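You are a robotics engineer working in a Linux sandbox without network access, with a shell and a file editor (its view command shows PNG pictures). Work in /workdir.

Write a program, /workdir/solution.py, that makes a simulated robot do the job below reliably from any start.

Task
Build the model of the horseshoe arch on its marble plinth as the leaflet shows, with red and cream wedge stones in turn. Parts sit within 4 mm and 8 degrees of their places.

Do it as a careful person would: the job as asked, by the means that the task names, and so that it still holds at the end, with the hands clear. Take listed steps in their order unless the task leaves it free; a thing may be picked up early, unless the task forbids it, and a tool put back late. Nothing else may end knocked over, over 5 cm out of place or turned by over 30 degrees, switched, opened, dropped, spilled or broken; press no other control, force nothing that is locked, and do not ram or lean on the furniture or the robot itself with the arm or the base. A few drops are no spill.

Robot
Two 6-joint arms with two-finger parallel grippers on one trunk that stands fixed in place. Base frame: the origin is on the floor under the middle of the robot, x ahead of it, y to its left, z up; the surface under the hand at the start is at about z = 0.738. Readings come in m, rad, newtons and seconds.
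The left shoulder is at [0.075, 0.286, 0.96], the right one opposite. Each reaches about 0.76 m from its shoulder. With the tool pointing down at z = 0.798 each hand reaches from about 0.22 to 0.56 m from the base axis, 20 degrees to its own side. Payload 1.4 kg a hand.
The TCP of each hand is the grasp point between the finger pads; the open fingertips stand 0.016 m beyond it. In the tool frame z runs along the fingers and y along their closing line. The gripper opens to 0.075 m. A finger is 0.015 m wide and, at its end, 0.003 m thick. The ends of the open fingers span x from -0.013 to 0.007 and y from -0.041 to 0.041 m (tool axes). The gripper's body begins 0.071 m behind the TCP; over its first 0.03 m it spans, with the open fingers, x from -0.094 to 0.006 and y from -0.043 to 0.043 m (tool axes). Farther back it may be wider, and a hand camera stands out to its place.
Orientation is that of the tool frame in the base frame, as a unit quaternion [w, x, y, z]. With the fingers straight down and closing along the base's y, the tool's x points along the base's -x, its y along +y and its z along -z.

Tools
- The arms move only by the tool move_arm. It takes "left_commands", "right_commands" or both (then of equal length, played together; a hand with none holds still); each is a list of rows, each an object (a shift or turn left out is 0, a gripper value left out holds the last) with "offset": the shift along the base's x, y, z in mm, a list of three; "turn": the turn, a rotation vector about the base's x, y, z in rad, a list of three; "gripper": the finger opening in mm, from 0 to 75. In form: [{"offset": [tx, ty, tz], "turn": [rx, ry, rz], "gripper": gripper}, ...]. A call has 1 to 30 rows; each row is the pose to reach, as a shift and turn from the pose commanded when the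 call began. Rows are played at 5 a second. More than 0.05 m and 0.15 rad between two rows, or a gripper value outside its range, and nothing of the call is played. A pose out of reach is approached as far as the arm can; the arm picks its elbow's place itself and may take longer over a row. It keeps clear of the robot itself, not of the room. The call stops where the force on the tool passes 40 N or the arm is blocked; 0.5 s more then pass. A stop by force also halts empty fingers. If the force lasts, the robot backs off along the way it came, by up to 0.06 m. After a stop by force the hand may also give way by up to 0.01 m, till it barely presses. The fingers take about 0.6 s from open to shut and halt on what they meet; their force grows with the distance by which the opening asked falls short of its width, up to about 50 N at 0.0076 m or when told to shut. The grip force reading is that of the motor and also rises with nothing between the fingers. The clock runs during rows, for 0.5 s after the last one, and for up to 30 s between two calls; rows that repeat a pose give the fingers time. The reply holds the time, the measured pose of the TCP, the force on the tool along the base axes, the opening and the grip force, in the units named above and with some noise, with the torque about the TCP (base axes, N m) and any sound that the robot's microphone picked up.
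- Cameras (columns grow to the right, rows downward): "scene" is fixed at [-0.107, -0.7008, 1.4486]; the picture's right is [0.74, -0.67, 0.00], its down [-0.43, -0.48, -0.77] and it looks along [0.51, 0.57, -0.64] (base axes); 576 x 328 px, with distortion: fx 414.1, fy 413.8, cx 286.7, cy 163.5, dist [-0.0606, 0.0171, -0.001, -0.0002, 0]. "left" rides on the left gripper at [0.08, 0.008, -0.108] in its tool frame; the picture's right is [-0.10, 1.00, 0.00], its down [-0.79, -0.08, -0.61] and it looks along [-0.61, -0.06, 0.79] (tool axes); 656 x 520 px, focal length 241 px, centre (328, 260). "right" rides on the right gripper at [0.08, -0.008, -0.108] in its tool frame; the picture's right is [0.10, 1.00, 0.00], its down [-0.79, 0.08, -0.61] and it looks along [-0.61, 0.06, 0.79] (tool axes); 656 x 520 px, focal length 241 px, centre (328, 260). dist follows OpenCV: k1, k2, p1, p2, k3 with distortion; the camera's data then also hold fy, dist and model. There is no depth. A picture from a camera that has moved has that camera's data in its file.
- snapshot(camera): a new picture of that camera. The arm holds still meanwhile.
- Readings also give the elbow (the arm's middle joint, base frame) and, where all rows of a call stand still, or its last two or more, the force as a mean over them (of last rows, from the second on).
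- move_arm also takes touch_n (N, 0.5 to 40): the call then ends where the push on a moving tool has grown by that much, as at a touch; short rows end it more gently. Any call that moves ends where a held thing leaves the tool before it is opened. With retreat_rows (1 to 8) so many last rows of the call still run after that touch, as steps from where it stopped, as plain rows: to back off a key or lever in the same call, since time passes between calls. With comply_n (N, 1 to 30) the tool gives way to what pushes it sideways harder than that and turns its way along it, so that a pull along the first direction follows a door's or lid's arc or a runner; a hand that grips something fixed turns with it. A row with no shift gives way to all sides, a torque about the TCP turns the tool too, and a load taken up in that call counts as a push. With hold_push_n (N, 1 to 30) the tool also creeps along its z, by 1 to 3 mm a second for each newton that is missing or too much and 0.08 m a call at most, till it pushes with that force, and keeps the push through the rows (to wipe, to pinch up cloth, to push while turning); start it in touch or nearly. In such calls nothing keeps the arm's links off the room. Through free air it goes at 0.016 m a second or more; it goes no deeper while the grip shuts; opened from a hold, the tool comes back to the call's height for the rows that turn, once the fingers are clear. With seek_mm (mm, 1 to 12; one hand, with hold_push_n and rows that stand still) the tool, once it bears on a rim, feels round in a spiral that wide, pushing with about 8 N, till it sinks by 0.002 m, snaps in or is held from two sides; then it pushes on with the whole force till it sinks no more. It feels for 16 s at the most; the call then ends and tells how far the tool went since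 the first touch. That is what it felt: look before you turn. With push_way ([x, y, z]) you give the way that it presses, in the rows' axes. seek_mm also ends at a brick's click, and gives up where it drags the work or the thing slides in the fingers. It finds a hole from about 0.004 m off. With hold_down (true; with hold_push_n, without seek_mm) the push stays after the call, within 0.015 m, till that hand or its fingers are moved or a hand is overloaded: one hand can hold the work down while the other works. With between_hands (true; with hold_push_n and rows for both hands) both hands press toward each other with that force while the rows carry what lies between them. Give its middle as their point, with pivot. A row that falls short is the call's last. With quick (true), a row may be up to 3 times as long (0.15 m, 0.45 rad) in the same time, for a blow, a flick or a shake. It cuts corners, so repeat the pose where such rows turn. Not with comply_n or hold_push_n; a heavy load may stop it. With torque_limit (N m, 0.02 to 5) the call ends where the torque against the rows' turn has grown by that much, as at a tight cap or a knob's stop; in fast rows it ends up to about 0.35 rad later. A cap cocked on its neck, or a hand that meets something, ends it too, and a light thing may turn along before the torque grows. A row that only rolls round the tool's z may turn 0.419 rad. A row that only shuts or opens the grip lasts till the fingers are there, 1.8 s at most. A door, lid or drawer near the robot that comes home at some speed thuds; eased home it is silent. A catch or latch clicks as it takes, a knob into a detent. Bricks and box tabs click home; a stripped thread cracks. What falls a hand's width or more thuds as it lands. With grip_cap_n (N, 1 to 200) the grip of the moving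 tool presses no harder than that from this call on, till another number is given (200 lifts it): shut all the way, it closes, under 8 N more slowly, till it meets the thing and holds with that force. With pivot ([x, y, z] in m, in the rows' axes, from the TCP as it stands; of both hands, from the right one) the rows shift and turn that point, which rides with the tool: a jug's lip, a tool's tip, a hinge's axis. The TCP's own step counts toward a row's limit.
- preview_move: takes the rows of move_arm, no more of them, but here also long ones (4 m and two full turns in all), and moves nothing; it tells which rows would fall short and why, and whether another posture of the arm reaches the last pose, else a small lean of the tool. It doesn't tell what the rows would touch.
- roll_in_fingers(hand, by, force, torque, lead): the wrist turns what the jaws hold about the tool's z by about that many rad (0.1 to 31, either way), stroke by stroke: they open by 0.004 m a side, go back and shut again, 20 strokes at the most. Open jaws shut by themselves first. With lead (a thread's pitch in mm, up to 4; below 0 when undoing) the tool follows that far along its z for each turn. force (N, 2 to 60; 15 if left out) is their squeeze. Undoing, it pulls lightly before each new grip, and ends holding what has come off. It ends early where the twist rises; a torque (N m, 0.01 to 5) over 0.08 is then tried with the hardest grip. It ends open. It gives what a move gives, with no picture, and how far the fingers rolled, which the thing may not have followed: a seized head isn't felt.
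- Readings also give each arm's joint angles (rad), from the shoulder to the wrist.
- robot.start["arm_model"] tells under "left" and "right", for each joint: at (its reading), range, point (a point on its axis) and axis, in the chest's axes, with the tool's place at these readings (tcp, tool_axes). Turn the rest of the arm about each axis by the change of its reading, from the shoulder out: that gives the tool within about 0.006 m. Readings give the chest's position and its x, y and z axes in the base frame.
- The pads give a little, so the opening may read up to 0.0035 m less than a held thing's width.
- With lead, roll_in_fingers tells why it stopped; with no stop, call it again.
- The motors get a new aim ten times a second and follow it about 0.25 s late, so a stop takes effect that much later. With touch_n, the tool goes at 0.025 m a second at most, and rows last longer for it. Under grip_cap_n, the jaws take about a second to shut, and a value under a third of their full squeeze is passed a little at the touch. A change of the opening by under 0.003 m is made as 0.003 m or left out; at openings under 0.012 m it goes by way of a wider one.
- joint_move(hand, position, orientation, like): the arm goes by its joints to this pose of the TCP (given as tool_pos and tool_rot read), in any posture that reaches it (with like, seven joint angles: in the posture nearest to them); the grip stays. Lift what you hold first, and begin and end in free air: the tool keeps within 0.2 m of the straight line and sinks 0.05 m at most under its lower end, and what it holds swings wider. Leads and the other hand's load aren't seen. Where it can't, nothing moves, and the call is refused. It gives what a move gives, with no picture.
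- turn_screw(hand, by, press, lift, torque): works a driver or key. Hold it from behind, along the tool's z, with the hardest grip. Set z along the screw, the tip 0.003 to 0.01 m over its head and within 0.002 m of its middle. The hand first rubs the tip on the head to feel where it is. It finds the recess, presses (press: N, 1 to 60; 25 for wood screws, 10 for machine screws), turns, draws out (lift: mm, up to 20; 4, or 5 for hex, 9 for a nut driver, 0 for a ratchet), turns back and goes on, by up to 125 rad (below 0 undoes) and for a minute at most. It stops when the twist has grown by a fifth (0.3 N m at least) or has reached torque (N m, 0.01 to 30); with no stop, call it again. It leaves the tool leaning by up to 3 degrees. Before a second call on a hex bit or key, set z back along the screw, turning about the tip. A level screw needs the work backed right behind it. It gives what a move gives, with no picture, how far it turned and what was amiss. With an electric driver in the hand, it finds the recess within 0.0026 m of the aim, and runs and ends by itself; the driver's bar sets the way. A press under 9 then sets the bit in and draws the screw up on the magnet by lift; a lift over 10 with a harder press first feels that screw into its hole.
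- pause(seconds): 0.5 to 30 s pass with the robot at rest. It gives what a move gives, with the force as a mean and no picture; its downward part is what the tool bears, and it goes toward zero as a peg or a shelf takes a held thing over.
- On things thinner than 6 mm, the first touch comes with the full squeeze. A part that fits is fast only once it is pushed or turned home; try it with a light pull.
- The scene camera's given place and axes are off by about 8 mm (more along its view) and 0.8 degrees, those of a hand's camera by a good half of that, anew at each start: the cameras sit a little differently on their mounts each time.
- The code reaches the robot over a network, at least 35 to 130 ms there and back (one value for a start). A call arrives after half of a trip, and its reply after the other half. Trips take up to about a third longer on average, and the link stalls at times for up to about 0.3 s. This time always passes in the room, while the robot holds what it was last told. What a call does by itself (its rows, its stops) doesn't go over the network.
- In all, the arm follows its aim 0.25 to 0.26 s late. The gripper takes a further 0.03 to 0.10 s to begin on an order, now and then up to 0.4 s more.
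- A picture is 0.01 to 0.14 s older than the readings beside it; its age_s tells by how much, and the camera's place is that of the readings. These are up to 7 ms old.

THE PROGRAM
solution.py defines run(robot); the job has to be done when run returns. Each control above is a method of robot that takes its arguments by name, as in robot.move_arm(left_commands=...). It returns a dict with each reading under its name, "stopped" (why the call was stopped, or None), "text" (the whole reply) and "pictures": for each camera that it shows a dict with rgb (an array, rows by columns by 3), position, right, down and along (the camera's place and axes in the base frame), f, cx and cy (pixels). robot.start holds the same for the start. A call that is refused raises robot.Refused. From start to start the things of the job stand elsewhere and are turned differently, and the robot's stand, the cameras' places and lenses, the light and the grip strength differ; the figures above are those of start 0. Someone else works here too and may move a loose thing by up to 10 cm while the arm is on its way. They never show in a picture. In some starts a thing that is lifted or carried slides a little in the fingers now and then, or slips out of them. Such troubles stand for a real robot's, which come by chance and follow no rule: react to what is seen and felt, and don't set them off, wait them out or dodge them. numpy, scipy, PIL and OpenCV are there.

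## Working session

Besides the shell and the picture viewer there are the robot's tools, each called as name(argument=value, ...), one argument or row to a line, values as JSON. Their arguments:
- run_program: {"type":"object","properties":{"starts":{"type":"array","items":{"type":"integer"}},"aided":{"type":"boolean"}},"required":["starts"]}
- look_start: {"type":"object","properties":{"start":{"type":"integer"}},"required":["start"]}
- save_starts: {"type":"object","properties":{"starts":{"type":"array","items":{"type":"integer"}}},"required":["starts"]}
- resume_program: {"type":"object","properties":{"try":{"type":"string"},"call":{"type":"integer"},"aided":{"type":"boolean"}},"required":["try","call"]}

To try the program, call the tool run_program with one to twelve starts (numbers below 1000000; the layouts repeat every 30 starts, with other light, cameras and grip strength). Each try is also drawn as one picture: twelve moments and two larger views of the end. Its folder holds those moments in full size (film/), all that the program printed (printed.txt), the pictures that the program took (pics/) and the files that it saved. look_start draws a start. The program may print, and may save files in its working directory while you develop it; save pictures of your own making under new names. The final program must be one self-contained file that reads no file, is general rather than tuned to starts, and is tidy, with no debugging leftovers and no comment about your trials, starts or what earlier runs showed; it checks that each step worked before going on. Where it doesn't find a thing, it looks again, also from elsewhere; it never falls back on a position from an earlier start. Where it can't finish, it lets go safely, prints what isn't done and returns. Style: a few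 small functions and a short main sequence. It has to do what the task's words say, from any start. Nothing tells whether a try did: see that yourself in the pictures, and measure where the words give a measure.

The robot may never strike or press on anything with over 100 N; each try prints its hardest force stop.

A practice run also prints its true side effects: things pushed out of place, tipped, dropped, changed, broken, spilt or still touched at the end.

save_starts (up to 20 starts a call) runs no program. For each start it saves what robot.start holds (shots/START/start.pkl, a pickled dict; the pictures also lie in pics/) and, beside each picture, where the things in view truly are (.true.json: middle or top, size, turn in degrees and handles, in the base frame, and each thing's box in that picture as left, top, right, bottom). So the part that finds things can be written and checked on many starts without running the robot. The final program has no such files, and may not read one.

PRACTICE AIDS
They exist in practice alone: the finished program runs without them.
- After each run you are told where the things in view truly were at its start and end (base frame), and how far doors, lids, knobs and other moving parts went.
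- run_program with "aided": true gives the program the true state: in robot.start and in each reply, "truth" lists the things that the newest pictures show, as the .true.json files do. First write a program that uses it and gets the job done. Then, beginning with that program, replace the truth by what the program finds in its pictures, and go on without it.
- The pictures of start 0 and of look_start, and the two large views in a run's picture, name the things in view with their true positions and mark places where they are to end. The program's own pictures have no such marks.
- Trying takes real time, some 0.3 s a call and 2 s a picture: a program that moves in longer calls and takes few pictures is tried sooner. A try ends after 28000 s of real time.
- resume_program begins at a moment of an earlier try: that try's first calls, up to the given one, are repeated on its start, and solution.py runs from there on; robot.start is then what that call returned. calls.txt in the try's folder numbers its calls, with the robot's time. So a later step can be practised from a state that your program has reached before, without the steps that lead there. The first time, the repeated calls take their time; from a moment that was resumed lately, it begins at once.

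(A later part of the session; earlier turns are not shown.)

```bash
cd /workdir; sed -n 341,670p dev/src/60_acting.py; cat dev/t3.py; cat dev/st.py; cat dev/ed.py
```

```text
        way, deep = unit(aim - home), norm(aim - home) > 0.02
        entered, slack = (aim - 0.013 * way, 3.5 * MM) if deep else (home, seat.slack)
        for attempt, aside in enumerate(np.outer((0, 0, 1, -1, 2, -2, 0), self.world.plinth.pose()[:3, 1] * MM)):
            self.steer(arm, lambda: target(aim + aside), 1.3 * MM)
            wedged = 2.5 * MM * (attempt == 6 and seat.kind in STONES)  # a wedged stone settles once it is free
            if self.advance_to(arm, target, entered + aside, way, slack + wedged):
                if not deep or self.advance_to(arm, target, home, way, seat.slack):
                    return
                depth = step_to(arm.pose(), target(entered))[0] @ way
                if depth > 6 * MM and seat.kind is not TYMPANUM:  # cocked on its rod, it slides on once it is free
                    return arm.glide(target(entered - depth * way))
                break
        raise Setback(f"the {station.kind.name} did not go in")

    def advance_to(self, arm, target, shift, way, slack):
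        """Moves in against the way, gently; gives whether the part got to the shift."""
        stride = 5 * MM if arm.load.kind is TYMPANUM else 1.5 * MM  # a lingering panel would turn the springers
        for beyond in (0, 1 * MM, 2 * MM):
            T = target(shift - beyond * way)
            free = arm.feel_to(T, max(stride, norm(step_to(arm.goal, T)[0]) / 30))
            self.look(arm)
            short = step_to(target(shift) @ pose(PINCH), arm.pose() @ pose(PINCH))[0]
            if short @ way < slack and norm(short) < slack + 3 * MM:
                return True
            if not free or short @ way > 5 * MM and beyond:
                break
        return False

    def carry(self, parts, seats):
        """Does the next pick or place that brings one of the parts to a seat, or else aside."""
        stations, choices = plan_transfer(self.world, self.arms, parts, seats)
        if stations:
            part = stations[0].owner
            held = part.parent in self.arms
            if part.picks > 3 and not held:  # the plans for this part go round in circles
                stations[1].blame(choices[0])
            try:
                (self.place if held else self.pick)(stations[held], choices[0])
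            except Setback:
                stations[held].blame(choices[0])
                raise
        return bool(stations)

    def set_aside(self, part, depth=3):
        """Moves a part to a free spot, and before it whatever keeps the hand from it."""
        if part.parent in self.arms or self.carry([part], []):
            return self.carry([part], [])
        return depth and not part.seat and self.make_room(part, depth - 1)

    def make_room(self, part, depth=3):
        others = blockers(self.world, self.arms, part)
        arm = min(self.arms, key=lambda arm: norm(arm.socket[:3, 3] - part.middle()))
        lane = part.middle() + np.outer(np.linspace(0, 0.25, 50), unit(arm.socket[:3, 3] - part.middle()))
        self.world.reserved += [lane + 0.03 * Y, lane - 0.03 * Y] * bool(others)
        return any(self.set_aside(other, depth) for other in others)

    def drag(self, part):
        """Draws a part that cannot be taken where it lies over the table, with shut fingers on its top."""
        station = plan_drag(self.world, self.arms, part)
        if station:
            arm, grasp, _ = station.hold(station.costs.min(2).argmin())
            on_top = moved(station.pose @ grasp, -part.middle())
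            self.travel(arm, moved(on_top, part.middle() + HOVER * Z), 1 * MM)
            self.steer(arm, lambda: moved(on_top, part.middle() + 0.01 * Z), 2 * MM)
            try:
                arm.glide(moved(on_top, part.middle()), 0.003)
                arm.borne = [(6, PINCH, -DRAG_PRESSURE)]
                part.attach(None, moved(part.pose(), arm.draw(station.shifts[-1])), 0)
            finally:
                arm.borne = []
                arm.glide(moved(arm.goal, HOVER * Z))
            self.world.lose([part], "had to be dragged")

    def raise_panel(self, panel):
        """Stands the panel up again after it has fallen onto its face."""
        arm, tools = plan_raising(self.world, self.arms, panel)
        if arm:
            self.travel(arm, moved(panel.pose() @ tools[0], HOVER * Z), 0.02)
            self.steer(arm, lambda: panel.pose() @ tools[0], 2 * MM)
            try:
                self.steer(arm, lambda: panel.pose() @ tools[1], 1 * MM)
                arm.shut()
                for tool in tools[2:]:
                    arm.glide(panel.pose() @ tool, 0.004)
            finally:
                arm.open(0.02)
                arm.glide(arm.goal @ pose(-0.03 * Z))
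            self.world.lose([panel], "had to be raised")

    def free(self, part):
        """Does what it can for a part for which there is no way to its seat."""
        if self.make_room(part):
            return True
        if not part.seat and np.isinf(cost_to_take(self.arms, part, surface(self.world.standing(part)))):
            return (self.raise_panel if part.kind is TYMPANUM and part.pose()[2, 2] < 0.5 else self.drag)(part)
        return part.picks < 8 and self.set_aside(part)

    def push_home(self, part):
        """Pushes a low stone that stands out back against the panel, with shut fingers."""
        part.pushes += 1
        home = self.world.plinth.pose() @ self.target_of(part.seat)
        out = home[:3, 2] * (1, 1, 0)
        others = Room(surface(self.world.standing(part)))
        station = Station(OUTER_FACE, home, self.arms, others, (0.025 * out, 0 * out)).check()
        if np.isinf(station.costs.min()):
            return False
        choice = station.costs.min(2).argmin()
        arm, grasp, _ = station.hold(choice)
        station.blame(choice)  # should it be needed again, another way is tried

        def target(gap):
            return moved(self.world.plinth.pose() @ self.target_of(part.seat) @ grasp, gap * out)

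        self.travel(arm, moved(target(0.03), 0.01 * Z), 1 * MM)
        self.look(arm)
        self.steer(arm, lambda: target(0.015), 1.5 * MM)
        self.unchecked, part.astray = True, False
        try:
            arm.glide(target(-2 * MM * part.pushes), 1 * MM, settle=0.5)
        finally:
            arm.glide(target(0.03))
        self.inspect(self.arch(), [arm])
        return True

    def pull_rod(self, x, shift):
        """Takes the rod at x low down and draws it by the shift, and the plinth with it."""
        world = self.world

        def rod():
            return world.plinth.pose() @ pose(x * X)

        station = Station(ROD, rod(), self.arms, Room(surface(world.standing())), (0.1 * Z, 0 * Z)).check()
        station.costs += Station(ROD, moved(rod(), shift), self.arms, Room(surface(world.loose() + [world.leaflet])),
                                 (0.1 * Z, 0 * Z)).check().costs
        if np.isinf(station.costs.min()):
            return False
        arm, grasp, width = station.hold(station.costs.min(2).argmin())
        self.travel(arm, moved(rod() @ grasp, (ROD_TOP * MM + 0.03 - grasp[2, 3]) * Z), width + GAPE)
        above = arm.goal
        self.look(arm)
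        try:
            self.steer(arm, lambda: rod() @ grasp, 1.5 * MM)
            arm.shut()
            shift = arm.draw(shift)
        finally:
            arm.open(width + GAPE)
            arm.glide(moved(arm.goal, (above - arm.goal)[2, 3] * Z))
        axis = unit(rod()[:3, 3] + shift - apply(world.plinth.pose(), -x * X)) * np.sign(x)
        world.plinth.attach(None, pose(rod()[:3, 3] + shift - x * axis, np.arctan2(axis[1], axis[0]) * Z), 4 * ON_TABLE)
        self.look(arm)
        return True


# ---------------------------------------------------------------- the job

SIGHTS = [(-0.13, -0.38), (-0.13, 0.38), (0.15, -0.4), (0.15, 0.4), (-0.19, 0), (0.12, 0), (0, -0.62), (0, 0.62)]


class Builder(Hands):
    def __init__(self, robot):
        super().__init__(robot)
        self.stand = None  # the plinth's pose when its reach was last checked
        self.next_stand = None

    def survey(self):
        """Finds the plinth and the leaflet, and learns both arms' errors from them."""
        world = self.world
        for arm in self.arms:
            arm.open(OPEN)
        for y in (0.01, -0.01, -0.35, 0.35, -0.15, 0.15, -0.55, 0.55) * 2:
            if not world.plinth:
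                self.look_at(np.array([0.5, y, TABLE]), [self.arms[y < 0]])
        if not world.plinth:
            raise Setback("the plinth was not found")
        for arm in sorted(self.arms, key=lambda arm: arm.parked):
            for i, (x, y) in enumerate([(0, 0), (0, 0), (0, 0), (0.2, 0), (0.2, -0.15), (0.2, 0.15)] * 2):
                if i < 3 or arm.rough() or not world.leaflet:
                    self.look_at(world.plinth.middle() + (x, y, 0), [arm])
        if not world.leaflet:
            raise Setback("the leaflet, which the arms have to avoid, was not found")

    def find_seated(self, view):
        """Notes lost parts that have come to lie on an open seat."""
        world = self.world
        for seat in self.open_seats() if world.upset else ():
            if seat.kind in world.missing() and not self.part_in(seat):
                part = Thing(world.belief, seat.kind, seat.local, 0)
                if self.measure(view, part, seat) and part.share > 0.5:
                    world.parts.append(part)
                    self.inspect([part])
                else:
                    world.belief.release(part.slot)

    def search(self):
        """Looks round until every part is accounted for, or the whole table has been seen twice."""
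        world, tried = self.world, []
        sights = list(world.plinth.middle()[:2] + SIGHTS) * 2
        while world.missing() and sights:
            unsure = [part for part in world.loose() if not part.confirmed()
                      and part.kind in world.missing() and tried.count(part) < 2]
            if unsure:
                hand = min(self.arms, key=lambda arm: arm.parked).pose()[:3, 3]
                tried.append(min(unsure, key=lambda part: norm(part.middle() - hand)))
                self.look_at(tried[-1].middle())
            else:
                self.find_seated(self.look_at(np.r_[(world.lost_at or sights).pop(0)[:2], TABLE + 0.025]))
            world.upset |= len(sights) <= 8
        for part in world.loose():
            if not part.confirmed():
                world.forget(part)
        world.lost_at.clear()
        world.expected = {kind: min(count, sum(part.kind is kind for part in world.parts))
                          for kind, count in STOCK.items()}
        world.ground = world.ground or [*apply(world.plinth.pose(), PLINTH.shape.pieces[0])[:, :2],
                                        *(part.middle()[:2] for part in world.parts)]

    def draw_plinth_near(self):
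        """If a seat is out of reach, shifts the plinth, by less than 5 cm and 30 degrees."""
        world = self.world
        if self.next_stand is None:
            self.next_stand = plan_stand(world, self.arms, free_grasps(self.steps))
        if self.next_stand is not None:
            world.reserved = [sweep(world.plinth.pose(), self.next_stand)]
            for part in in_the_way(world, world.reserved[0]):
                self.set_aside(part)
            for _ in range(6):
                shifts = {x: apply(self.next_stand - world.plinth.pose(), x * X) for x in (ROD_X * MM, -ROD_X * MM)}
                x = max(shifts, key=lambda x: norm(shifts[x]))
                if norm(shifts[x]) < 0.007 or not self.pull_rod(x, shifts[x] * min(1, 0.035 / norm(shifts[x]))):
                    break
        world.reserved, self.next_stand = [], None

    def fetch_shut_in(self):
        """Brings out the parts that the growing model would keep the hands from."""
        world = self.world
        for part in world.loose():
            last = max(i for i, seat in enumerate(self.seats) if seat.kind is part.kind)
            model = [apply(world.plinth.pose() @ seat.local, seat.kind.shape.skin) for seat in self.seats[:last]]
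            bare = surface([world.plinth, world.leaflet])
            if part in world.parts and (cost_to_take(self.arms, part, np.concatenate([bare, *model]))
                                        > cost_to_take(self.arms, part, bare) + 2):
                self.set_aside(part)

    def prepare(self):
        """Makes sure that all parts are known and, each time the plinth stands anew, within reach."""
        world = self.world
        if not world.leaflet:
            self.survey()
        self.search()
        if self.stand is None or not PLINTH.near(self.stand, world.plinth.pose(), 0.01, 0.1):
            self.draw_plinth_near()
            self.fetch_shut_in()
            self.stand = world.plinth.pose()

    def sits(self, seat):
        part = self.part_in(seat)
        return bool(part) and not part.astray

    def open_seats(self):
        """The seats that the first unfinished step still has to fill."""
        return next(filter(None, ([seat for seat in step if not self.sits(seat)] for step in self.steps)), [])

    def mend(self, seats):
        """Pushes back a low stone, or takes off what was built on top of a seat that needs work."""
        if any(part and part.stands_out() and self.push_home(part) for part in map(self.part_in, seats)):
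            return True
        step = next(i for i, step in enumerate(self.steps) if seats[0] in step)
        above = [part for later in self.steps[step + 1:] for part in map(self.part_in, later) if part]
        return bool(above) and self.set_aside(above[-1])

    def supply(self, kind):
        """The loose parts of a kind; one that has fallen onto the plinth goes first."""
        parts = self.world.loose(kind)
        if not parts:
            self.world.expected, self.world.upset = dict(STOCK), True
            raise Setback(f"a {kind.name} was not found")
        return [part for part in parts if apply(part.pose(), kind.shape.corners)[:, 2].min() > TABLE + 0.01] or parts

    def advance(self):
        """Does one more move toward the finished model; gives False when none is left to do."""
        self.looks.clear()
        held = [arm.load for arm in self.arms if arm.load]
        if not held:
            if self.unchecked:
                self.inspect(self.arch())
            self.prepare()
            for arm in sorted(self.arms, key=lambda arm: arm.parked):
                if not self.open_seats():
                    self.inspect(self.arch(), [arm])
        seats = self.open_seats()
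        if not held and (not seats or self.mend(seats)):
            return bool(seats)
        parts = held or [part for part in map(self.part_in, seats) if part][:1] or self.supply(seats[0].kind)
        seats = [seat for seat in seats if self.part_in(seat) in (None, *parts) and seat.kind is parts[0].kind]
        if seats and not (held and held[0].amiss()) and self.carry(parts, seats):
            return True
        return self.set_aside(held[0]) if held else any(self.free(part) for part in parts)

    def let_go(self):
        """Puts down what a hand still holds; gives False when there is no more to do."""
        return any(self.set_aside(arm.load) for arm in self.arms if arm.load)


def persist(move, patience):
    """Repeats a move until it has no more to do, or the same thing has gone wrong too often."""
    setbacks = []
    for _ in range(200):
        try:
            if not move():
                return
        except Setback as setback:
            print("Setback:", setback)
            setbacks.append(str(setback))
            if setbacks.count(str(setback)) > patience or len(setbacks) > 5 * patience:
                return


def run(robot):
    builder = Builder(robot)
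    persist(builder.advance, 8)
    persist(builder.let_go, 2)
    left = [seat.kind.name for seat in builder.seats if not builder.sits(seat)]
    print("Not in place: " + ", ".join(left) if left else "The arch is built.")
from st import *
np.set_printoptions(precision=1,suppress=True,linewidth=200)
def show(st,ch):
    for i,c in enumerate(ch):
        for s in st[i:i+2]:
            arm,g,w=s.hold(c); T=s.pose@g
            print('   ',arm.hand[0],(s.pose[:3,3]*1e3).round(),'down',-s.pose[2,:3],'gap',s.shifts[-1,2]*1e3,'tilt %.0f'%np.degrees(np.arccos(-T[2,2])),'w%.0f'%(w*1e3),'toolz',g[:3,2],'cost %.1f'%s.costs.min(2).ravel()[c])
for n in (560,568):
    b=state('023_start86',n); w=b.world; t=time.time()
    parts=[a.load for a in b.arms if a.load] or w.loose(CREAM)
    st,ch=plan_transfer(w,b.arms,parts,b.open_seats()); print(n,len(st),round(time.time()-t)); show(st,ch)
"""load a checkpoint: from st import *; b=state(run,n)"""
from ctl import *
import sol,hooks,glob,json,time
G=vars(sol)
def state(run,n=None):
    if n is None: n=max(int(f.split('/')[-1][:-4]) for f in glob.glob(f'/workdir/runs/{run}/state/*.pkl'))
    b=hooks.load(G,f'/workdir/runs/{run}/state/{n}.pkl')
    for a in b.arms: a.__dict__.setdefault('failures',[])
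    return b
def pictures(run):
    st,L=replies(run); out={}; w={h:st[h+'_width'] for h in SIDES}
    files=[f for f in sorted(glob.glob(f'/workdir/runs/{run}/pics/*.png'),key=lambda f:int(f.split('/')[-1].split('_')[0])) if not f.split('/')[-1].startswith('000')]
    files=files[-sum(l[1]=='snapshot' for l in L):]
    for n,name,kw,r in L:
        if name=='snapshot':
            h=kw['camera']; out[len(out)+1]=(h,r['pictures'][h],files[len(out)],w[h])
        else: w={h:r[h+'_width'] for h in SIDES}
    return out
def see(b,P,i,out=None):
    h,p,f,w=P[i]; p=dict(p,rgb=cv2.imread(f)[...,::-1]); arm=b.arms[h=='right']; arm.width=w
    v=b.world.observe(arm,p)
    if out: cv2.imwrite('/workdir/tmp/m.png',hooks.overlay(G,b.world,v,p['rgb']))
    return v
def calls(run):
    """call number of each picture"""
    return {i+1:l[0] for i,l in enumerate(l for l in replies(run)[1] if l[1]=='snapshot')}
def checkpoints(run): return sorted(int(f.split('/')[-1][:-4]) for f in glob.glob(f'/workdir/runs/{run}/state/*.pkl'))
import glob
def F(n): return glob.glob(f'/workdir/dev/src/{n}_*.py')[0] if isinstance(n,int) else n
def sub(p,a,b):
    p=F(p); s=open(p).read(); assert s.count(a)==1,(p,a,s.count(a)); open(p,'w').write(s.replace(a,b))
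def between(p,a,b,new):
    p=F(p); s=open(p).read(); assert s.count(a)==1,(a,s.count(a)); i=s.index(a); j=s.index(b,i+1) if b else len(s); open(p,'w').write(s[:i]+new+s[j:])
```

```bash
cd /workdir; cat dev/src/40_finding.py
```

```text
# ---------------------------------------------------------------- finding things

GOOD_MATCH, FAIR_MATCH = 0.57, 0.42
FACES = {PLINTH: (PLINTH_TOP * MM * Z / 2, 0 * Y), LEAFLET: ((-0.0217, 0, 0.1353), -np.pi / 3 * Y)}
ON_TABLE = np.array([1, 1, 0, 0, 0, 20])  # a doubt, in mm and mrad


def rim(kind, T, gap):
    """Points just inside and just outside the large face of the plinth or the leaflet."""
    plane = pose(*FACES[kind])
    a = np.arange(28) * 2 * np.pi / 28
    square = np.c_[np.cos(a), np.sin(a), 0 * a]
    square /= np.abs(square).max(1, keepdims=True)
    half = np.abs(apply(inv(plane), kind.shape.points)).max(0)
    return [apply(T @ plane, square * (half + step)) for step in (-gap, gap)]


def has_colour(view, redness, kind, T):
    """Whether a part's colour fits a map of redness, in which covered pixels are NaN."""
    inside = apply(T, 0.6 * kind.shape.skin[::4] + 0.4 * kind.shape.middle)
    redness = sample(redness, view.project(inside[None]), outside=np.nan)
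    agrees = redness > 0.46 if kind.colour == "red" else redness < 0.38
    return agrees.sum() > 0.4 * np.isfinite(redness).sum()


class Finder:
    """Looks in one picture for things that stand on the table and are not known yet."""

    def __init__(self, view, known):
        self.view, self.blinds, self.redness = view, [], view.redness.copy()
        sizes = np.array([norm(view.slopes[0] * c + view.slopes[1] * s, axis=2)
                          for c, s in np.float32(spins(Z, 8, np.pi)[:, :2, 0])])
        sizes = (sizes - np.roll(sizes, 4, 0)).clip(min=0) ** 2
        self.edges = np.array([[cv2.dilate(size / (size + 25), np.ones((width, width))) for size in sizes]
                               for width in (3, 7)])  # for small and for large outlines
        for shape, T in view.arm.blinds() + [(thing.kind.shape, thing.pose()) for thing in known]:
            self.cover(shape, T)

    def cover(self, shape, T):
        """Takes what a known shape hides out of the search."""
        self.blinds.append((shape, inv(T)))
        covered = np.zeros(self.redness.shape, np.uint8)
        for piece in shape.pieces:
            corners = np.int32(self.view.project(apply(T, piece)).clip(-9999, 9999))
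            cv2.fillConvexPoly(covered, cv2.convexHull(corners), 1)
        covered = cv2.dilate(covered, np.ones((5, 5))) > 0
        self.redness[covered], self.edges[..., covered] = np.nan, 0.3

    def redness_at(self, points):
        return sample(self.redness, self.view.project(points), outside=np.nan)

    def refine(self, kind, T, sigma, stages):
        """Fits a pose to the edges; gives the match, the pose and the share that is in sight."""
        middle = apply(T, kind.shape.middle)
        blinds = [(shape, back) for shape, back in self.blinds if shape.hides(
            apply(back, self.view.eye), apply(back, middle[None]), kind.shape.radius)[0]]
        twists = np.eye(6)
        twists[:3, 3:] = np.cross(middle, np.eye(3)).T
        for reaches in stages:
            pixels, normals, flow, share = self.view.outline(kind.shape, T, blinds, 140)
            if len(pixels) < 20:
                return 0, T, 0
            z, _, support = self.view.fit(pixels, normals, flow @ twists * sigma * 1e-3, 0.3, np.zeros(6), reaches)
            shift, turn = (z * sigma * 1e-3).reshape(2, 3)
            T = pose(middle + shift, turn) @ pose(-middle) @ T
        return match(normals, support) / kind.clearness, T, share

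    def large_thing(self, kind, poses, shifts, sigma):
        """The best fit of the plinth or the leaflet among the shifted poses, or None."""
        guesses = []
        for T in poses:
            inner, outer = (self.redness_at(p + shifts[:, None]) for p in rim(kind, T, 16 * MM))
            contrast = np.tanh((outer - inner).clip(min=0) / 0.2) * np.clip((0.45 - inner) / 0.15, 0, 1)
            scores = np.nan_to_num(contrast, nan=0.3).mean(1)
            guesses += [(scores[i], moved(T, shifts[i])) for i in np.argsort(-scores)[:2]]
        guesses.sort(key=lambda guess: -guess[0])
        fits = [self.refine(kind, T, sigma, [(8, 6, 4), (4, 3, 2), (2, 1, 1)]) for _, T in guesses[:10]]
        fits = [fit for fit in fits if fit[0] > GOOD_MATCH and fit[2] > (0.6 if kind is PLINTH else 0.4)]
        return max(fits, key=lambda fit: fit[0])[1] if fits else None

    def blobs(self, cells):
        """Colours and places of the spots that differ from the table; cells is a 2-D grid."""
        redness = np.where(self.view.within_range(cells), self.redness_at(cells), np.float32("nan"))
        disc = cv2.getStructuringElement(cv2.MORPH_ELLIPSE, (19, 19))
        table = cv2.morphologyEx(np.nan_to_num(redness), cv2.MORPH_CLOSE, disc)
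        table = cv2.morphologyEx(table, cv2.MORPH_OPEN, disc)
        spots = {"teal": redness < -0.17,
                 "pale": (redness < table - 0.07) & (redness < 0.36) & (table > 0.15),
                 "red": (redness > table + 0.06) & (redness > 0.48)}
        for colour, spot in spots.items():
            depth = cv2.GaussianBlur(cv2.distanceTransform(np.uint8(spot), cv2.DIST_L2, 5), (0, 0), 1)
            peaks = (depth > 1.2) & (depth == cv2.dilate(depth, np.ones((7, 7))))
            for i in np.argsort(-depth[peaks])[:20]:
                yield colour, cells[peaks][i]

    def slide(self, kind, T, edges):
        """Slides a pose over the table to where most edges agree with it."""
        pixels, normals, flow, _ = self.view.outline(kind.shape, T, [], 60)
        if len(pixels) < 20:
            return 0, T
        reach = max(0.03, kind.shape.radius * 0.9)
        shifts = grid(span(reach, reach / 10), span(reach, reach / 10), [0])
        u, v = np.rint(pixels[..., None] + flow[..., :3] @ shifts.T).astype(int).transpose(1, 0, 2)
        way = np.rint(np.arctan2(normals[:, 1], normals[:, 0]) * 8 / np.pi).astype(int)[:, None] % 8
        scores = edges.take(np.ravel_multi_index((way, v, u), edges.shape, "clip")).mean(0)
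        return scores.max(), moved(T, shifts[scores.argmax()])

    def looks_like(self, kind, T):
        """Whether the colour fits, and whether a cream stone's top is bright and has no bore."""
        if kind is CREAM:
            height = T[2, 3] - apply(T, kind.shape.corners)[:, 2].min()
            top = grid(span(7 * MM, MM), span(7 * MM, MM), [height]) + T[:3, 3]
            light = sample(self.view.light, self.view.project(top[None]))
            if light.min() < 0.6 * max(np.median(light), 1):
                return False
        return has_colour(self.view, self.redness, kind, T)

    def fits(self, kind, rest, place):
        """Fits of a part that lies in this way near the place, as (match, kind, pose, share in sight)."""
        ray = place - self.view.eye
        middle = place + ray * (apply(rest, kind.shape.middle)[2] - place[2]) / ray[2]
        large = int(kind.shape.radius * self.view.f / norm(ray) > 30)
        headings = spins(Z, 1 if kind.round and abs(rest[2, 2]) > 0.9 else 24)
        guesses = [self.slide(kind, T, self.edges[large]) for T in pose(middle * (1, 1, 0)) @ headings @ rest]
        for score, T in sorted(guesses, key=lambda guess: -guess[0])[:8]:
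            if score > 0.36:
                score, T, share = self.refine(kind, T, 8 * ON_TABLE, [(8, 6, 4)] * large + [(3, 2, 2), (1.5, 1, 1)])
                if self.looks_like(kind, T):
                    yield score * share ** 0.3 * (1 if rest is kind.rests[0] else 0.92), kind, T, share

    def part(self, place, lyings):
        """The best fit of the kinds in their resting poses; a fair fit gives the place for a second round."""
        best = (0, None, None, 0)
        for _ in range(2):
            fits = [fit for kind, rest in lyings for fit in self.fits(kind, rest, place)]
            best = max([best, *fits], key=lambda fit: fit[0])
            if best[0] < FAIR_MATCH:
                break
            place = apply(best[2], best[1].shape.middle)
        return best


class World:
    """The things on the table, kept up to date by every picture."""

    def __init__(self):
        self.belief = Belief()
        self.plinth = self.leaflet = self.cells = None
        self.parts, self.expected = [], dict(STOCK)
        self.ground, self.reserved = [], []  # where the table is known to be, and is to be kept free
        self.lost_at = []
        self.upset = False  # whether parts may lie otherwise than they were laid out

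    def things(self):
        return [thing for thing in (self.plinth, self.leaflet) if thing] + self.parts

    def standing(self, but=None):
        return [thing for thing in self.things() if thing.parent in (None, self.plinth) and thing is not but]

    def loose(self, kind=None):
        return [part for part in self.parts if not part.parent and kind in (None, part.kind)]

    def missing(self):
        return [kind for kind, count in self.expected.items()
                if sum(part.kind is kind and part.confirmed() for part in self.parts) < count]

    def model_shows(self):
        """Whether the last picture, on the whole, bore out the plinth and what is built on it."""
        return sum(thing.share * (thing.match - FAIR_MATCH) for thing in self.things()
                   if self.plinth in (thing, thing.parent) and thing.match is not None) >= 0

    def forget(self, part):
        if part.confirmed():
            self.lost_at.append(part.middle())
        self.parts.remove(part)
        self.belief.release(part.slot)

    def lose(self, parts, why):
        for part in parts:
            if part in self.parts:
                self.forget(part)
        self.upset = True
        raise Setback(f"the {parts[0].kind.name} {why}")

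    def hidden(self, point, eye):
        before = point + 0.025 * unit(eye - point)
        return any(thing.kind.shape.hides(apply(back, eye), apply(back, [before]), 0)[0]
                   for thing in self.standing() if norm(thing.middle() - point) > 0.07
                   for back in [inv(thing.pose())])

    def outlines(self, view, things, root):
        """For each thing in sight: pixels, normals, flow for the whitened errors, and weights."""
        view.refresh()
        shapes = [(thing, thing.kind.shape, inv(thing.pose())) for thing in self.things()]
        hand = [(shape, inv(T)) for shape, T in view.arm.blinds()]
        camera, outlines = view.arm.camera.motion(), {}
        for thing in things:
            blinds = hand + [(shape, back) for other, shape, back in shapes if other is not thing]
            large = thing.kind.shape.radius > 0.06
            pixels, normals, flow, thing.share = view.outline(
                thing.kind.shape, thing.pose(), [] if thing.kind is OPEN_HAND else blinds, 220 if large else 90)
            if len(pixels) >= 15:
                weights = np.full(len(pixels), 0.08 if thing.kind is LEAFLET else 0.25)
                outlines[thing] = pixels, normals, flow @ ((thing.motion() - camera) @ root), weights
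        return outlines

    def align(self, view, things):
        """Fits the things to the picture together, and learns from those that match."""
        before, root = self.belief.mean.copy(), self.belief.root()
        z = information = None
        for thing in things:
            thing.match = None
        for reaches in ((3, 2, 1.5, 1), (1, 1)):
            outlines = self.outlines(view, things, root)
            if outlines and z is None:
                z = view.search(*map(np.concatenate, zip(*outlines.values())))
                self.belief.mean = before + root @ z
                outlines = self.outlines(view, things, root) if z.any() else outlines
            if not outlines:
                self.belief.mean = before
                return view.refresh()
            pixels, normals, flow, weights = map(np.concatenate, zip(*outlines.values()))
            z, information, support = view.fit(pixels - flow @ z, normals, flow, weights, z, reaches)
            self.belief.mean = before + root @ z
            for thing, (_, normals, _, _) in outlines.items():
                thing.match = match(normals, support[:len(normals)]) / thing.kind.clearness
                support = support[len(normals):]
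            things = [thing for thing in outlines if thing.match > FAIR_MATCH]
            if view.arm.rough() and np.average([thing.match for thing in outlines],
                                               weights=[len(o[0]) for o in outlines.values()]) < 0.52:
                things = []
        self.belief.cov = root @ np.linalg.solve(information, root.T)
        view.refresh()
        for thing in things:
            if thing.match > GOOD_MATCH and thing.share > 0.5:
                thing.seen_from.append(view.eye)

    def realign(self, view, thing, *doubts):
        """Fits a thing where it is believed to be or, if enough of it shows to fit clearly better, with a doubt."""
        before, fits = (self.belief.mean, self.belief.cov), []
        shares = (0.5 if thing.parent is view.arm else 0.25, 0.45, 1)
        for doubt, handicap, share in zip((0, *doubts), (0, 0.15, 0.25), shares):
            self.belief.mean, self.belief.cov = (array.copy() for array in before)
            self.belief.loosen(thing.slot, doubt)
            self.align(view, [thing])
            fits.append((max(thing.match or 0, FAIR_MATCH) - handicap, thing.match, self.belief.mean, self.belief.cov))
            if fits[-1][0] > 0.8 or thing.share < share:
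                break
        _, thing.match, self.belief.mean, self.belief.cov = max(fits, key=lambda fit: fit[0])
        view.refresh()

    def find_plinth(self, view):
        """Finds the plinth at first, or again after it was moved; its x points to the robot's right."""
        centre, reach = (self.plinth.middle(), (0.13, 0.13)) if self.plinth else ((0.52, 0), (0.22, 0.62))
        poses = pose((*centre[:2], TABLE), -np.pi * Z) @ spins(Z, 30, np.pi)
        shifts = grid(span(reach[0], 0.012), span(reach[1], 0.012), [0])
        rough = view.arm.rough()
        sigma = 20 * ON_TABLE + rough * np.array([0, 0, 15, 50, 50, 0])
        others = [thing for thing in self.things() if self.plinth not in (thing, thing.parent)]
        T = Finder(view, [] if rough else others).large_thing(PLINTH, poses, shifts, sigma)
        if T is None or self.plinth and rough:
            return
        if self.plinth and T[:3, 0] @ self.plinth.pose()[:3, 0] < 0:
            T = T @ PLINTH.likes[1]
        ray = T[:3, 3] - view.eye
        level = pose(view.eye + ray * (TABLE - view.eye[2]) / ray[2], np.arctan2(T[1, 0], T[0, 0]) * Z)
        if self.plinth:
            self.plinth.attach(None, level, 3 * ON_TABLE)
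        else:
            self.plinth = Thing(self.belief, PLINTH, level, (40, 40, 0, 0, 0, 100))
            ahead, across = span(0.4, 0.004), span(0.76, 0.004)
            self.cells = level[:3, 3] + grid(ahead, across, [0.014]).reshape(len(ahead), -1, 3)
        self.align(view, [self.plinth])

    def find_leaflet(self, view):
        poses = pose(self.plinth.pose()[:3, 3] + 0.27 * X, np.outer(span(0.42, 0.06), Z))
        shifts = grid(span(0.16, 0.012), span(0.36, 0.012), [0])
        T = Finder(view, self.things()).large_thing(
            LEAFLET, poses, shifts, np.array([20, 20, 1, 4, 4, 100]))
        if T is not None:
            level = pose((*T[:2, 3], TABLE), np.arctan2(T[1, 0], T[0, 0]) * Z)
            self.leaflet = self.leaflet or Thing(self.belief, LEAFLET, level, 0)
            self.leaflet.attach(None, level, (5, 5, 0.5, 2, 2, 20))
            self.align(view, [self.leaflet])

    def find_parts(self, view, doubted):
        """Tells anew what the doubted parts are, and adds the parts that were not known."""
        finder = Finder(view, [thing for thing in self.things() if thing not in doubted])
        blobs = list(finder.blobs(self.cells))
        for part in doubted:
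            if all(norm((place - part.middle())[:2]) > part.kind.shape.radius for _, place in blobs) \
                    or not part.confirmed():
                if part.match < FAIR_MATCH:
                    self.forget(part)
        for colour, place in blobs:
            self.identify(finder, place, [(kind, rest) for kind in STOCK if kind.colour == colour
                                          for rest in (kind.rests if self.upset else kind.rests[:1])])

    def find_on_plinth(self, view):
        """Looks for lost parts that have fallen onto the plinth."""
        finder = Finder(view, self.parts)
        places = apply(self.plinth.pose(), grid(span(0.1, 0.05), (-0.022, 0.022), [0.036]))
        for place in places[view.within_range(places, 0.8)]:
            self.identify(finder, place, [(kind, moved(rest, PLINTH_TOP * MM * Z))
                                          for kind in self.missing() for rest in kind.rests])

    def identify(self, finder, place, lyings):
        """Adds the part that lies at the place in one of these ways, if there is one."""
        if np.isfinite(finder.redness_at(place[None, None])) and len(self.belief.free) > 1:
            score, kind, T, share = finder.part(place, lyings)
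            if score > GOOD_MATCH and share > 0.7:
                part = self.enter(kind, T, score)
                part.judged_from = norm(place - finder.view.eye)
                self.align(finder.view, [part])
                finder.cover(part.kind.shape, part.pose())

    def enter(self, kind, T, score):
        """Notes a part that was found, unless what was thought to be there fits as well."""
        there = [old for old in self.loose() if norm((old.middle() - apply(T, kind.shape.middle))[:2]) < 0.022]
        for old in there:
            if (old.match or 0) > score - 0.03:
                return old
            if old.kind is kind and kind.offset(old.pose(), T)[1] < 0.15:
                old.attach(None, moved(old.pose(), (T - old.pose())[:3, 3]), 3 * ON_TABLE)
                return old
        part = Thing(self.belief, kind, T, 6 * ON_TABLE)
        for old in there:
            part.seen_from += old.seen_from
            self.forget(old)
        self.parts.append(part)
        return part

    def observe(self, arm, picture):
        """Brings everything that stands on the table up to date with a new picture."""
        arm.note_picture(picture)
        view = View(picture, arm)
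        if arm.width > OPEN - 0.5 * MM and len(arm.outline.seen_from) < 6:
            self.align(view, [arm.outline])
        for thing in self.standing():
            self.belief.loosen(thing.slot, 0.06 * thing.seat.doubts[0] if thing.seat else (0.05, 0.05, 0, 0, 0, 0.4))
        self.align(view, self.standing())
        near = self.plinth and view.within_range(self.plinth.pose()[:3, 3]) and not stretch(arm.q)
        if near and self.plinth.amiss() and not arm.rough():
            self.realign(view, self.plinth, 5 * ON_TABLE)
        if not self.plinth or near and self.plinth.share > 0.25 and (self.plinth.match or 0) < 0.5:
            self.find_plinth(view)
        if not self.plinth or arm.rough():
            return view
        if not self.leaflet or self.leaflet.amiss():
            self.find_leaflet(view)
        doubted = [part for part in self.loose()
                   if part.match is not None and part.share > 0.8 and view.within_range(part.middle(), 0.85)
                   and (part.match < FAIR_MATCH or norm(part.middle() - view.eye) < 0.65 * part.judged_from)]
        if self.upset and self.missing():
            self.find_on_plinth(view)
            doubted = [part for part in doubted if part in self.parts]
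        if doubted or self.missing():
            self.find_parts(view, doubted)
        return view
```

```bash
cd /workdir; cat dev/src/20_parts.py; cd dev; export OMP_NUM_THREADS=1; python t3.py
```

```text
# ---------------------------------------------------------------- the kit

ROD_X, ROD_TOP, PLINTH_TOP = 72, 160, 22
ARCH_CENTRE, STONE_RADIUS = 27.5, 74.1  # above the tympanum's foot; of a wedge's middle
PINCH = np.array([-0.5, 0, 11]) * MM  # the point of the tool frame that is put on a part's grip
POINTING_DOWN = pose(turn=np.pi * Y)


class Kind:
    """A kind of thing: its shape and colour, how it can lie and how it can be held.

    weight: in newtons
    likes:  turns that leave it looking the same
    downs:  its directions that can point down on the table, the usual one first
    steady: in how many of these it can be set down
    grips:  (point between the pads, closing direction, width, cost); those that cost
            2 or more only serve to bring it to a better place on the table
    """

    def __init__(self, name, shape, colour="pale", likes=spins(Z, 1), downs=(-Z,), steady=1, grips=(), weight=0):
        self.name, self.shape, self.colour, self.likes, self.weight = name, shape, colour, likes, weight
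        self.round, self.steady = len(likes) > 2, steady
        self.clearness = {"teal": 0.75, "black": 0.9}.get(colour, 1)  # dark things show fewer edges
        self.rests = [self.resting(unit(np.array(down, float))) for down in downs]
        grasps = [(pose(np.multiply(point, MM), turn_onto(Y, closing)) @ lean @ POINTING_DOWN
                   @ flip @ pose(-PINCH), width * MM, cost)
                  for point, closing, width, cost in grips
                  for lean, flip in product(spins(Y, 60), spins(Z, 1 if len(likes) > 1 else 2))]
        self.grasps, self.widths, self.costs = (np.array([g[i] for g in grasps]) for i in range(3))
        self.margins = np.ones(len(grasps))

    def offset(self, A, B):
        """The distance and the angle between two poses of it, as far as they can be told apart."""
        angle = (norm(turn_onto(A[:3, 2], B[:3, 2])) if self.round
                 else norm(step_to(A @ self.likes, B)[1], axis=1).min())
        return norm(apply(A, self.shape.middle) - apply(B, self.shape.middle)), angle

    def near(self, A, B, distance, angle):
        return np.all(np.less(self.offset(A, B), (distance, angle)))

    def held_by(self, grasp, width):
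        """This kind with one more grasp: the one by which a hand holds it now, which needs less margin."""
        closing = np.abs(self.grasps[self.costs < 2, :3, 1] @ grasp[:3, 1]).max()
        kind = copy(self)
        kind.grasps, kind.widths = np.r_[self.grasps, [grasp]], np.r_[self.widths, width]
        kind.costs = np.r_[self.costs, 1.5 if self.round or closing > 0.985 else 3]
        kind.margins = np.r_[self.margins, 0.5]
        return kind

    def resting(self, down):
        """The pose in which it lies on the table over the origin with that direction down."""
        T = pose(turn=turn_onto(down, -Z))
        x, y, _ = apply(T, self.shape.middle)
        return moved(T, [-x, -y, TABLE - apply(T, self.shape.corners)[:, 2].min()])


def bore(height):
    rims = lathe([(3.3, 0), (3.3, height)], sides=16)
    return [line_on(np.r_[rim, rim[:1]], normal) for rim, normal in zip(rims, (-Z, Z))]


def turned_part(name, profile, width, heights, downs, steady, weight):
    grips = [((0, 0, z), Y, width, 0.1 * i) for i, z in enumerate(heights)]
    shape = Shape([lathe(profile)], bore(profile[-1][1]))
    return Kind(name, shape, likes=spins(Z, 24), downs=downs, steady=steady, grips=grips, weight=weight)


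def springer():
    side = np.array([(23, 0), (23, 36), (-16.4, 36), (-16.9, 29), (-18.3, 22), (-20.7, 15),
                     (-24, 8), (-32, 8), (-32, 0)])
    pieces = [prism(side[i], -15, 15) for i in ([0, 1, 2, 4], [0, 4, 6], [0, 6, 7, 8])]
    grips = [((1, 0, 20), Y, 30, 0), ((2, 0, 28), Y, 30, 0.3), ((3, 0, 31), X, 40.5, 1.5)]
    return Kind("springer block", Shape([prism(side, -15, 15)], bore(36), pieces),
                downs=(-Z, X, Z, Y, -Y, (-28, 0, 15.6)), steady=5, grips=grips, weight=1.05)


def tympanum():
    def disc(radius):
        low = np.arcsin(ARCH_CENTRE / radius)
        a = np.linspace(-low, np.pi + low, 40)
        return np.c_[radius * np.cos(a), ARCH_CENTRE + radius * np.sin(a)]

    bodies = [prism(disc(61.4), -18.45, -15.9), prism(disc(55), -15.9, 15.9),
              prism(disc(61.4), 15.9, 18.45)]
    borders = [line_on(ring, face) for ring, face in zip(prism(disc(56.7), -18.45, 18.45), (-Y, Y))]
    grips = [((0, 0, 58), Y, 36.9, 0), ((0, 0, 70), Y, 36.9, 0.4)]
    return Kind("tympanum panel", Shape(bodies, borders), "teal", spins(Z, 2), (-Z, Y), grips=grips, weight=1.87)


def wedge(name, colour):
    side = [(-9.4, -19.45), (9.4, -19.45), (16.3, 19.45), (-16.3, 19.45)]
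    grips = [((0, 0, 4), Y, 30, 0), ((0, 0, 9), Y, 30, 0.2), ((0, 0, 13), Y, 30, 0.8)]
    for s in (1, -1):
        grips += [((5 * s, 0, 11), Y, 30, 0.5), ((3.5 * s, 0, 14), Y, 30, 0.9), ((8 * s, 0, 14), Y, 30, 1),
                  ((3 * s, 0, 0), Z, 38.9, 2), ((3 * s, 0, 0), -Z, 38.9, 2)]
    return Kind(name, Shape([prism(side, -15, 15)]), colour, spins(Z, 2),
                ((38.9, 0, -6.9), -Z, Y, Z), steady=4, grips=grips, weight=0.68)


FOOT = turned_part("column foot", [(19.6, 0), (19.6, 7.6), (14.5, 16)], 38.5, (7.5, 8.7, 9.8), (-Z, Z, X), 3, 0.46)
SHAFT = turned_part("column shaft", [(11.8, 0), (11.8, 70)], 24, (53, 60), (-Z, X), 2, 0.8)
CAPITAL = turned_part("column capital", [(13.8, 0), (20.75, 12.7), (20.75, 24)], 41, (15, 18),
                      (-Z, Z, X, (12.7, 0, -6.95)), 3, 0.65)
SPRINGER, TYMPANUM = springer(), tympanum()
RED, CREAM = wedge("red wedge stone", "red"), wedge("cream wedge stone", "pale")
STONES = (RED, CREAM)
STOCK = {TYMPANUM: 1, FOOT: 2, SHAFT: 2, CAPITAL: 2, SPRINGER: 2, RED: 5, CREAM: 4}
PLINTH = Kind("marble plinth", colour="black", likes=spins(Z, 2), shape=Shape(
    [box((-129.7, 129.7), (-49.3, 49.3), (0, 21))]  # the bevel makes it look lower than it is
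    + [lathe([(3, 21), (3, ROD_TOP - 4), (1, ROD_TOP)], x, 16) for x in (ROD_X, -ROD_X)]))
ROD = Kind("rod", PLINTH.shape, likes=spins(Z, 24),
           grips=[((0, 0, z), Y, 16, z / 40) for z in (35, 45, 55, 65, 75, 88)])
OUTER_FACE = Kind("outer face of a stone", RED.shape, likes=spins(Z, 2), grips=[((0, 0, 26), Y, 0, 0)])
TOP_FACE = Kind("top of a part", RED.shape, likes=spins(Z, 24), grips=[((0, 0, 7), Y, 0, 0)])
LEAFLET = Kind("leaflet", Shape(
    [], [line_on(np.array([(-97, -210.4, 5), (-97, 210.4, 5), (53.7, 210.4, 265.6),
                           (53.7, -210.4, 265.6), (-97, -210.4, 5)]) * MM, (-0.75 ** 0.5, 0, 0.5))],
    [prism([(-97, 0), (-97, 5), (53.7, 265.6), (97, 0)], -210.4, 210.4)], spacing=8 * MM))


class Seat:
    """A part's place in the plinth's frame, and the ways to bring it there.

    ways:   the part's shifts from the seat on arrival, while aiming and at release, and a cost
    doubts: how far it may shift and turn along its own axes once it is let go, and if it is knocked
    slack:  how far short of the release it may stop and still end up in its place
    low:    whether it is a stone's seat that can be reached by a level push
    """

    def __init__(self, kind, place, turn, ways, doubts, slack, low=False):
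        self.kind, self.local = kind, pose(np.multiply(place, MM), turn)
        self.ways = [(np.array(shifts) * MM, cost) for shifts, cost in ways]
        self.doubts, self.slack, self.low = np.array(doubts), slack * MM, low

    def rests_on(self, other):
        (x, _, z), (other_x, _, other_z) = self.local[:3, 3], other.local[:3, 3]
        return z > other_z and x * other_x >= 0


def rod_seat(kind, side, z):
    above = (ROD_TOP + 5 - z) * Z
    gaps = (2, 20, 35, 48, 60) if kind is FOOT else (1,)  # the rod may bar the palm
    ways = [([above + 12 * Z, above, gap * Z], 0.03 * gap) for gap in gaps]
    doubts = np.multiply([(0.2, 0.2, 0.3, 3, 3, 20), (0.3, 0.3, 2, 5, 5, 200), (0.3, 0.3, 8, 5, 5, 700)],
                         (1, 1, 1, 1, 1, not kind.round))
    return Seat(kind, (side * ROD_X, 0, z), (side < 0) * np.pi * Z, ways, doubts, 4 if kind.round else 2.5)


def stone_seat(kind, lean, centre):
    out = np.array([np.sin(lean), 0, np.cos(lean)])
    up = np.sign(lean) * np.cross(out, Y)
    steep, level = abs(lean) < 0.5, abs(lean) > 1.2
    gap, slack = (3, 2) if steep else (-1, 2.3) if level else (0.3, 1.3)  # a steep stone slides home by itself
    last = [11 * out + 3 * up, gap * out + 0.8 * up]
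    ways = [([14 * out + rise * Z, *last], cost) for rise, cost in ((30 if steep else 16, 0), (8, 1))]
    doubts = [(0.7, 0.5, 1.5, 25, 8, 5), (2, 1, 6, 150, 20, 10), (2, 7, 8, 350, 20, 20)]
    return Seat(kind, centre * Z + STONE_RADIUS * out, lean * Y, ways, doubts, slack, abs(lean) > 0.9)


def building_steps():
    """The seats in the leaflet's order; those of one step may be filled in any order."""
    steps, z = [], PLINTH_TOP
    for kind, height in ((FOOT, 16), (SHAFT, 70), (CAPITAL, 24), (SPRINGER, 8)):
        steps.append([rod_seat(kind, side, z) for side in (1, -1)])
        z += height
    doubts = [(0.6, 0.6, 0.4, 4, 4, 12), (1.5, 2.5, 1.5, 12, 12, 35)]
    steps.append([Seat(TYMPANUM, z * Z, 0 * Z, [([44 * Z, 33 * Z, 0 * Z], 0)], doubts, 2.5)])
    for i, kind in enumerate((RED, CREAM, RED, CREAM, RED)):
        steps.append([stone_seat(kind, np.radians(lean), z + ARCH_CENTRE)
                      for lean in sorted({80 - 20 * i, 20 * i - 80}, reverse=True)])
    return steps


# ---------------------------------------------------------------- the robot's build

SIDES = {"left": 1, "right": -1}
LOWEST = np.array([-2.583, -1.535, 0.35, -1.535, 0.035, -2.059])
HIGHEST = np.array([3.019, 2.059, 3.054, 1.535, 3.106, 2.059])
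SHOULDER, UPPER_ARM, FOREARM, CROOK, WRIST = 0.02, 0.264, 0.25224, 0.24018, 0.074
TCP = np.array([0.044, 0, 0.1663])
WEIGHTS = [(1, (0, 0, 0.13), 13.7), (2, (-0.05, 0, 0.12), 9.3), (3, (-0.03, 0, 0.06), 4.4),
           (4, (0, 0, 0.035), 3.9), (5, (0, 0, 0.08), 5.9)]  # link, where its weight acts, and N
GIVE = np.array([0, 0.55, 0.55, 6, 6, 0]) * 1e-3  # rad per N m that the motors do not see
STIFFNESS = np.array([80, 80, 80, 10, 10, 10])  # N m per rad that a motor trails its command
OPEN = 75 * MM
FINGER_SIDE = np.array([(5.5, 16, 3.5), (-6, 16, 3.5), (-18, 3, 4), (-35, -15, 6), (-51, -28, 8),
                        (-95, -51, 10), (-95, -70, 20), (5.5, -70, 26), (5.5, -46, 25)])  # x, z, thick
FINGERS = {s: Shape([prism(FINGER_SIDE[:, :2], 0, s * FINGER_SIDE[:, 2])], spacing=0.02)
           for s in (1, -1)}
PALM = Shape([box((-94, 12), (-65, 65), (-200, -66))], spacing=0.02)
FINGER_OUTLINE = np.array([(4, 59.8, -42.1), (4, 46.1, -9.4), (5, 40.6, 16.5), (5, 37.8, 15.6),
                           (-6, 37.9, 16.5), (-18, 38, 3.7), (-48, 40.4, -26.5)]) * MM
OPEN_HAND = Kind("open hand", Shape(
    [], [line_on(FINGER_OUTLINE * (1, s, 1), X) for s in (1, -1)], PALM.pieces[:1], 2 * MM))


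def link_poses(side, q):
    """The poses of the six links and of the tool, seen from the arm's base."""
    places = [(0, 0, 0), SHOULDER * X, UPPER_ARM * Z, (-0.06, 0, 0.245), WRIST * Z, (0, 0, 0), TCP]
    angles = (q - np.pi / 2 * np.eye(6)[4]) @ np.eye(6, 7)
    links = pose(places, joint_axes(side) * angles[..., None])
    for i in range(1, 7):
        links[..., i, :, :] = links[..., i - 1, :, :] @ links[..., i, :, :]
    return links


def joint_axes(side):
    return np.array([-side * Z, Y, Y, Y, -side * X, -side * Z, 0 * Z])


def solve_joints(side, T):
    """Joint angles for tool poses seen from the arm's base; out of reach the elbow is all but straight."""
    x, z = T[..., :3, 0], T[..., :3, 2]
    wrist = T[..., :3, 3] - T[..., :3, :3] @ TCP
    heading = np.arctan2(wrist[..., 1], wrist[..., 0])
    c, s = np.cos(heading), np.sin(heading)
    pitch = np.arctan2(z[..., 0] * c + z[..., 1] * s, z[..., 2]) % (2 * np.pi)
    swing = np.arcsin(np.clip(z[..., 1] * c - z[..., 0] * s, -1, 1))
    out = np.hypot(wrist[..., 0], wrist[..., 1]) - SHOULDER - WRIST * np.sin(pitch)
    up = wrist[..., 2] - WRIST * np.cos(pitch)
    cosine = (out ** 2 + up ** 2 - UPPER_ARM ** 2 - FOREARM ** 2) / (2 * UPPER_ARM * FOREARM)
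    elbow = np.arccos(np.clip(cosine, -1, np.cos(0.06)))
    lift = np.arctan2(out, up) - np.arctan2(FOREARM * np.sin(elbow), UPPER_ARM + FOREARM * np.cos(elbow))
    unrolled = np.stack([np.cos(pitch) * c, np.cos(pitch) * s, -np.sin(pitch)], -1)
    roll = np.arctan2((np.cross(unrolled, x) * z).sum(-1), (unrolled * x).sum(-1))
    return np.stack([-side * heading, lift, elbow + CROOK, pitch - lift - elbow - CROOK,
                     np.pi / 2 + side * swing, -side * roll], -1)


def stretch(q):
    """From 0 to 1, how near the arm is to being straight, where its readings err in other ways."""
    return np.clip((0.8 - q[..., 2]) / 0.35, 0, 1)


def joint_torques(side, q, weights):
    links = link_poses(side, q)
    axes = np.einsum("ijk,ik->ij", links[:6, :3, :3], joint_axes(side)[:6])
    return sum((np.cross(apply(links[i], centre) - links[:6, :3, 3], -weight * Z) * axes).sum(1) * (np.arange(6) <= i)
               for i, centre, weight in weights)


def sag(side, q):
    """How far the arm's weight bends each joint beyond its reading."""
    torque = joint_torques(side, q, WEIGHTS)
    return torque * GIVE + 0.002 * np.tanh(torque / 0.05)


560 4 38
    r [ 453. -281.  753.] down [-0.  1. -0.] gap 0.0 tilt 6 w39 toolz [0.1 1.  0. ] cost 3.5
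    r [ 356. -208.  753.] down [-0.  1. -0.] gap 4.0 tilt 6 w39 toolz [0.1 1.  0. ] cost 4.7
    r [ 356. -208.  753.] down [-0.  1. -0.] gap 4.0 tilt 54 w39 toolz [0.8 0.6 0. ] cost 5.5
    r [ 356. -208.  751.] down [ 1.  -0.  -0.2] gap 4.0 tilt 37 w39 toolz [0.8 0.6 0. ] cost 4.1
    r [ 356. -208.  751.] down [ 1.  -0.  -0.2] gap 4.0 tilt 8 w30 toolz [ 1.   0.  -0.3] cost 1.7
    r [452.  36. 975.] down [-0.3 -0.  -0.9] gap 3.09269397701826 tilt 52 w30 toolz [-1.   0.  -0.3] cost 4.1
568 4 31
    r [ 454. -282.  789.] down [0. 1. 0.] gap 0.0 tilt 5 w39 toolz [0.1 1.  0. ] cost 0.0
    r [ 452. -280.  753.] down [-0.  1. -0.] gap 4.0 tilt 6 w39 toolz [0.1 1.  0. ] cost 5.6
    r [ 452. -280.  753.] down [-0.  1. -0.] gap 4.0 tilt 54 w39 toolz [0.8 0.6 0. ] cost 5.4
    r [ 404. -244.  751.] down [ 1.  -0.  -0.2] gap 4.0 tilt 37 w39 toolz [0.8 0.6 0. ] cost 4.0
    r [ 404. -244.  751.] down [ 1.  -0.  -0.2] gap 4.0 tilt 8 w30 toolz [ 1.   0.  -0.3] cost 1.6
    r [452.  36. 975.] down [-0.3 -0.  -0.9] gap 3.09269397701826 tilt 52 w30 toolz [-1.   0.  -0.3] cost 4.1
```

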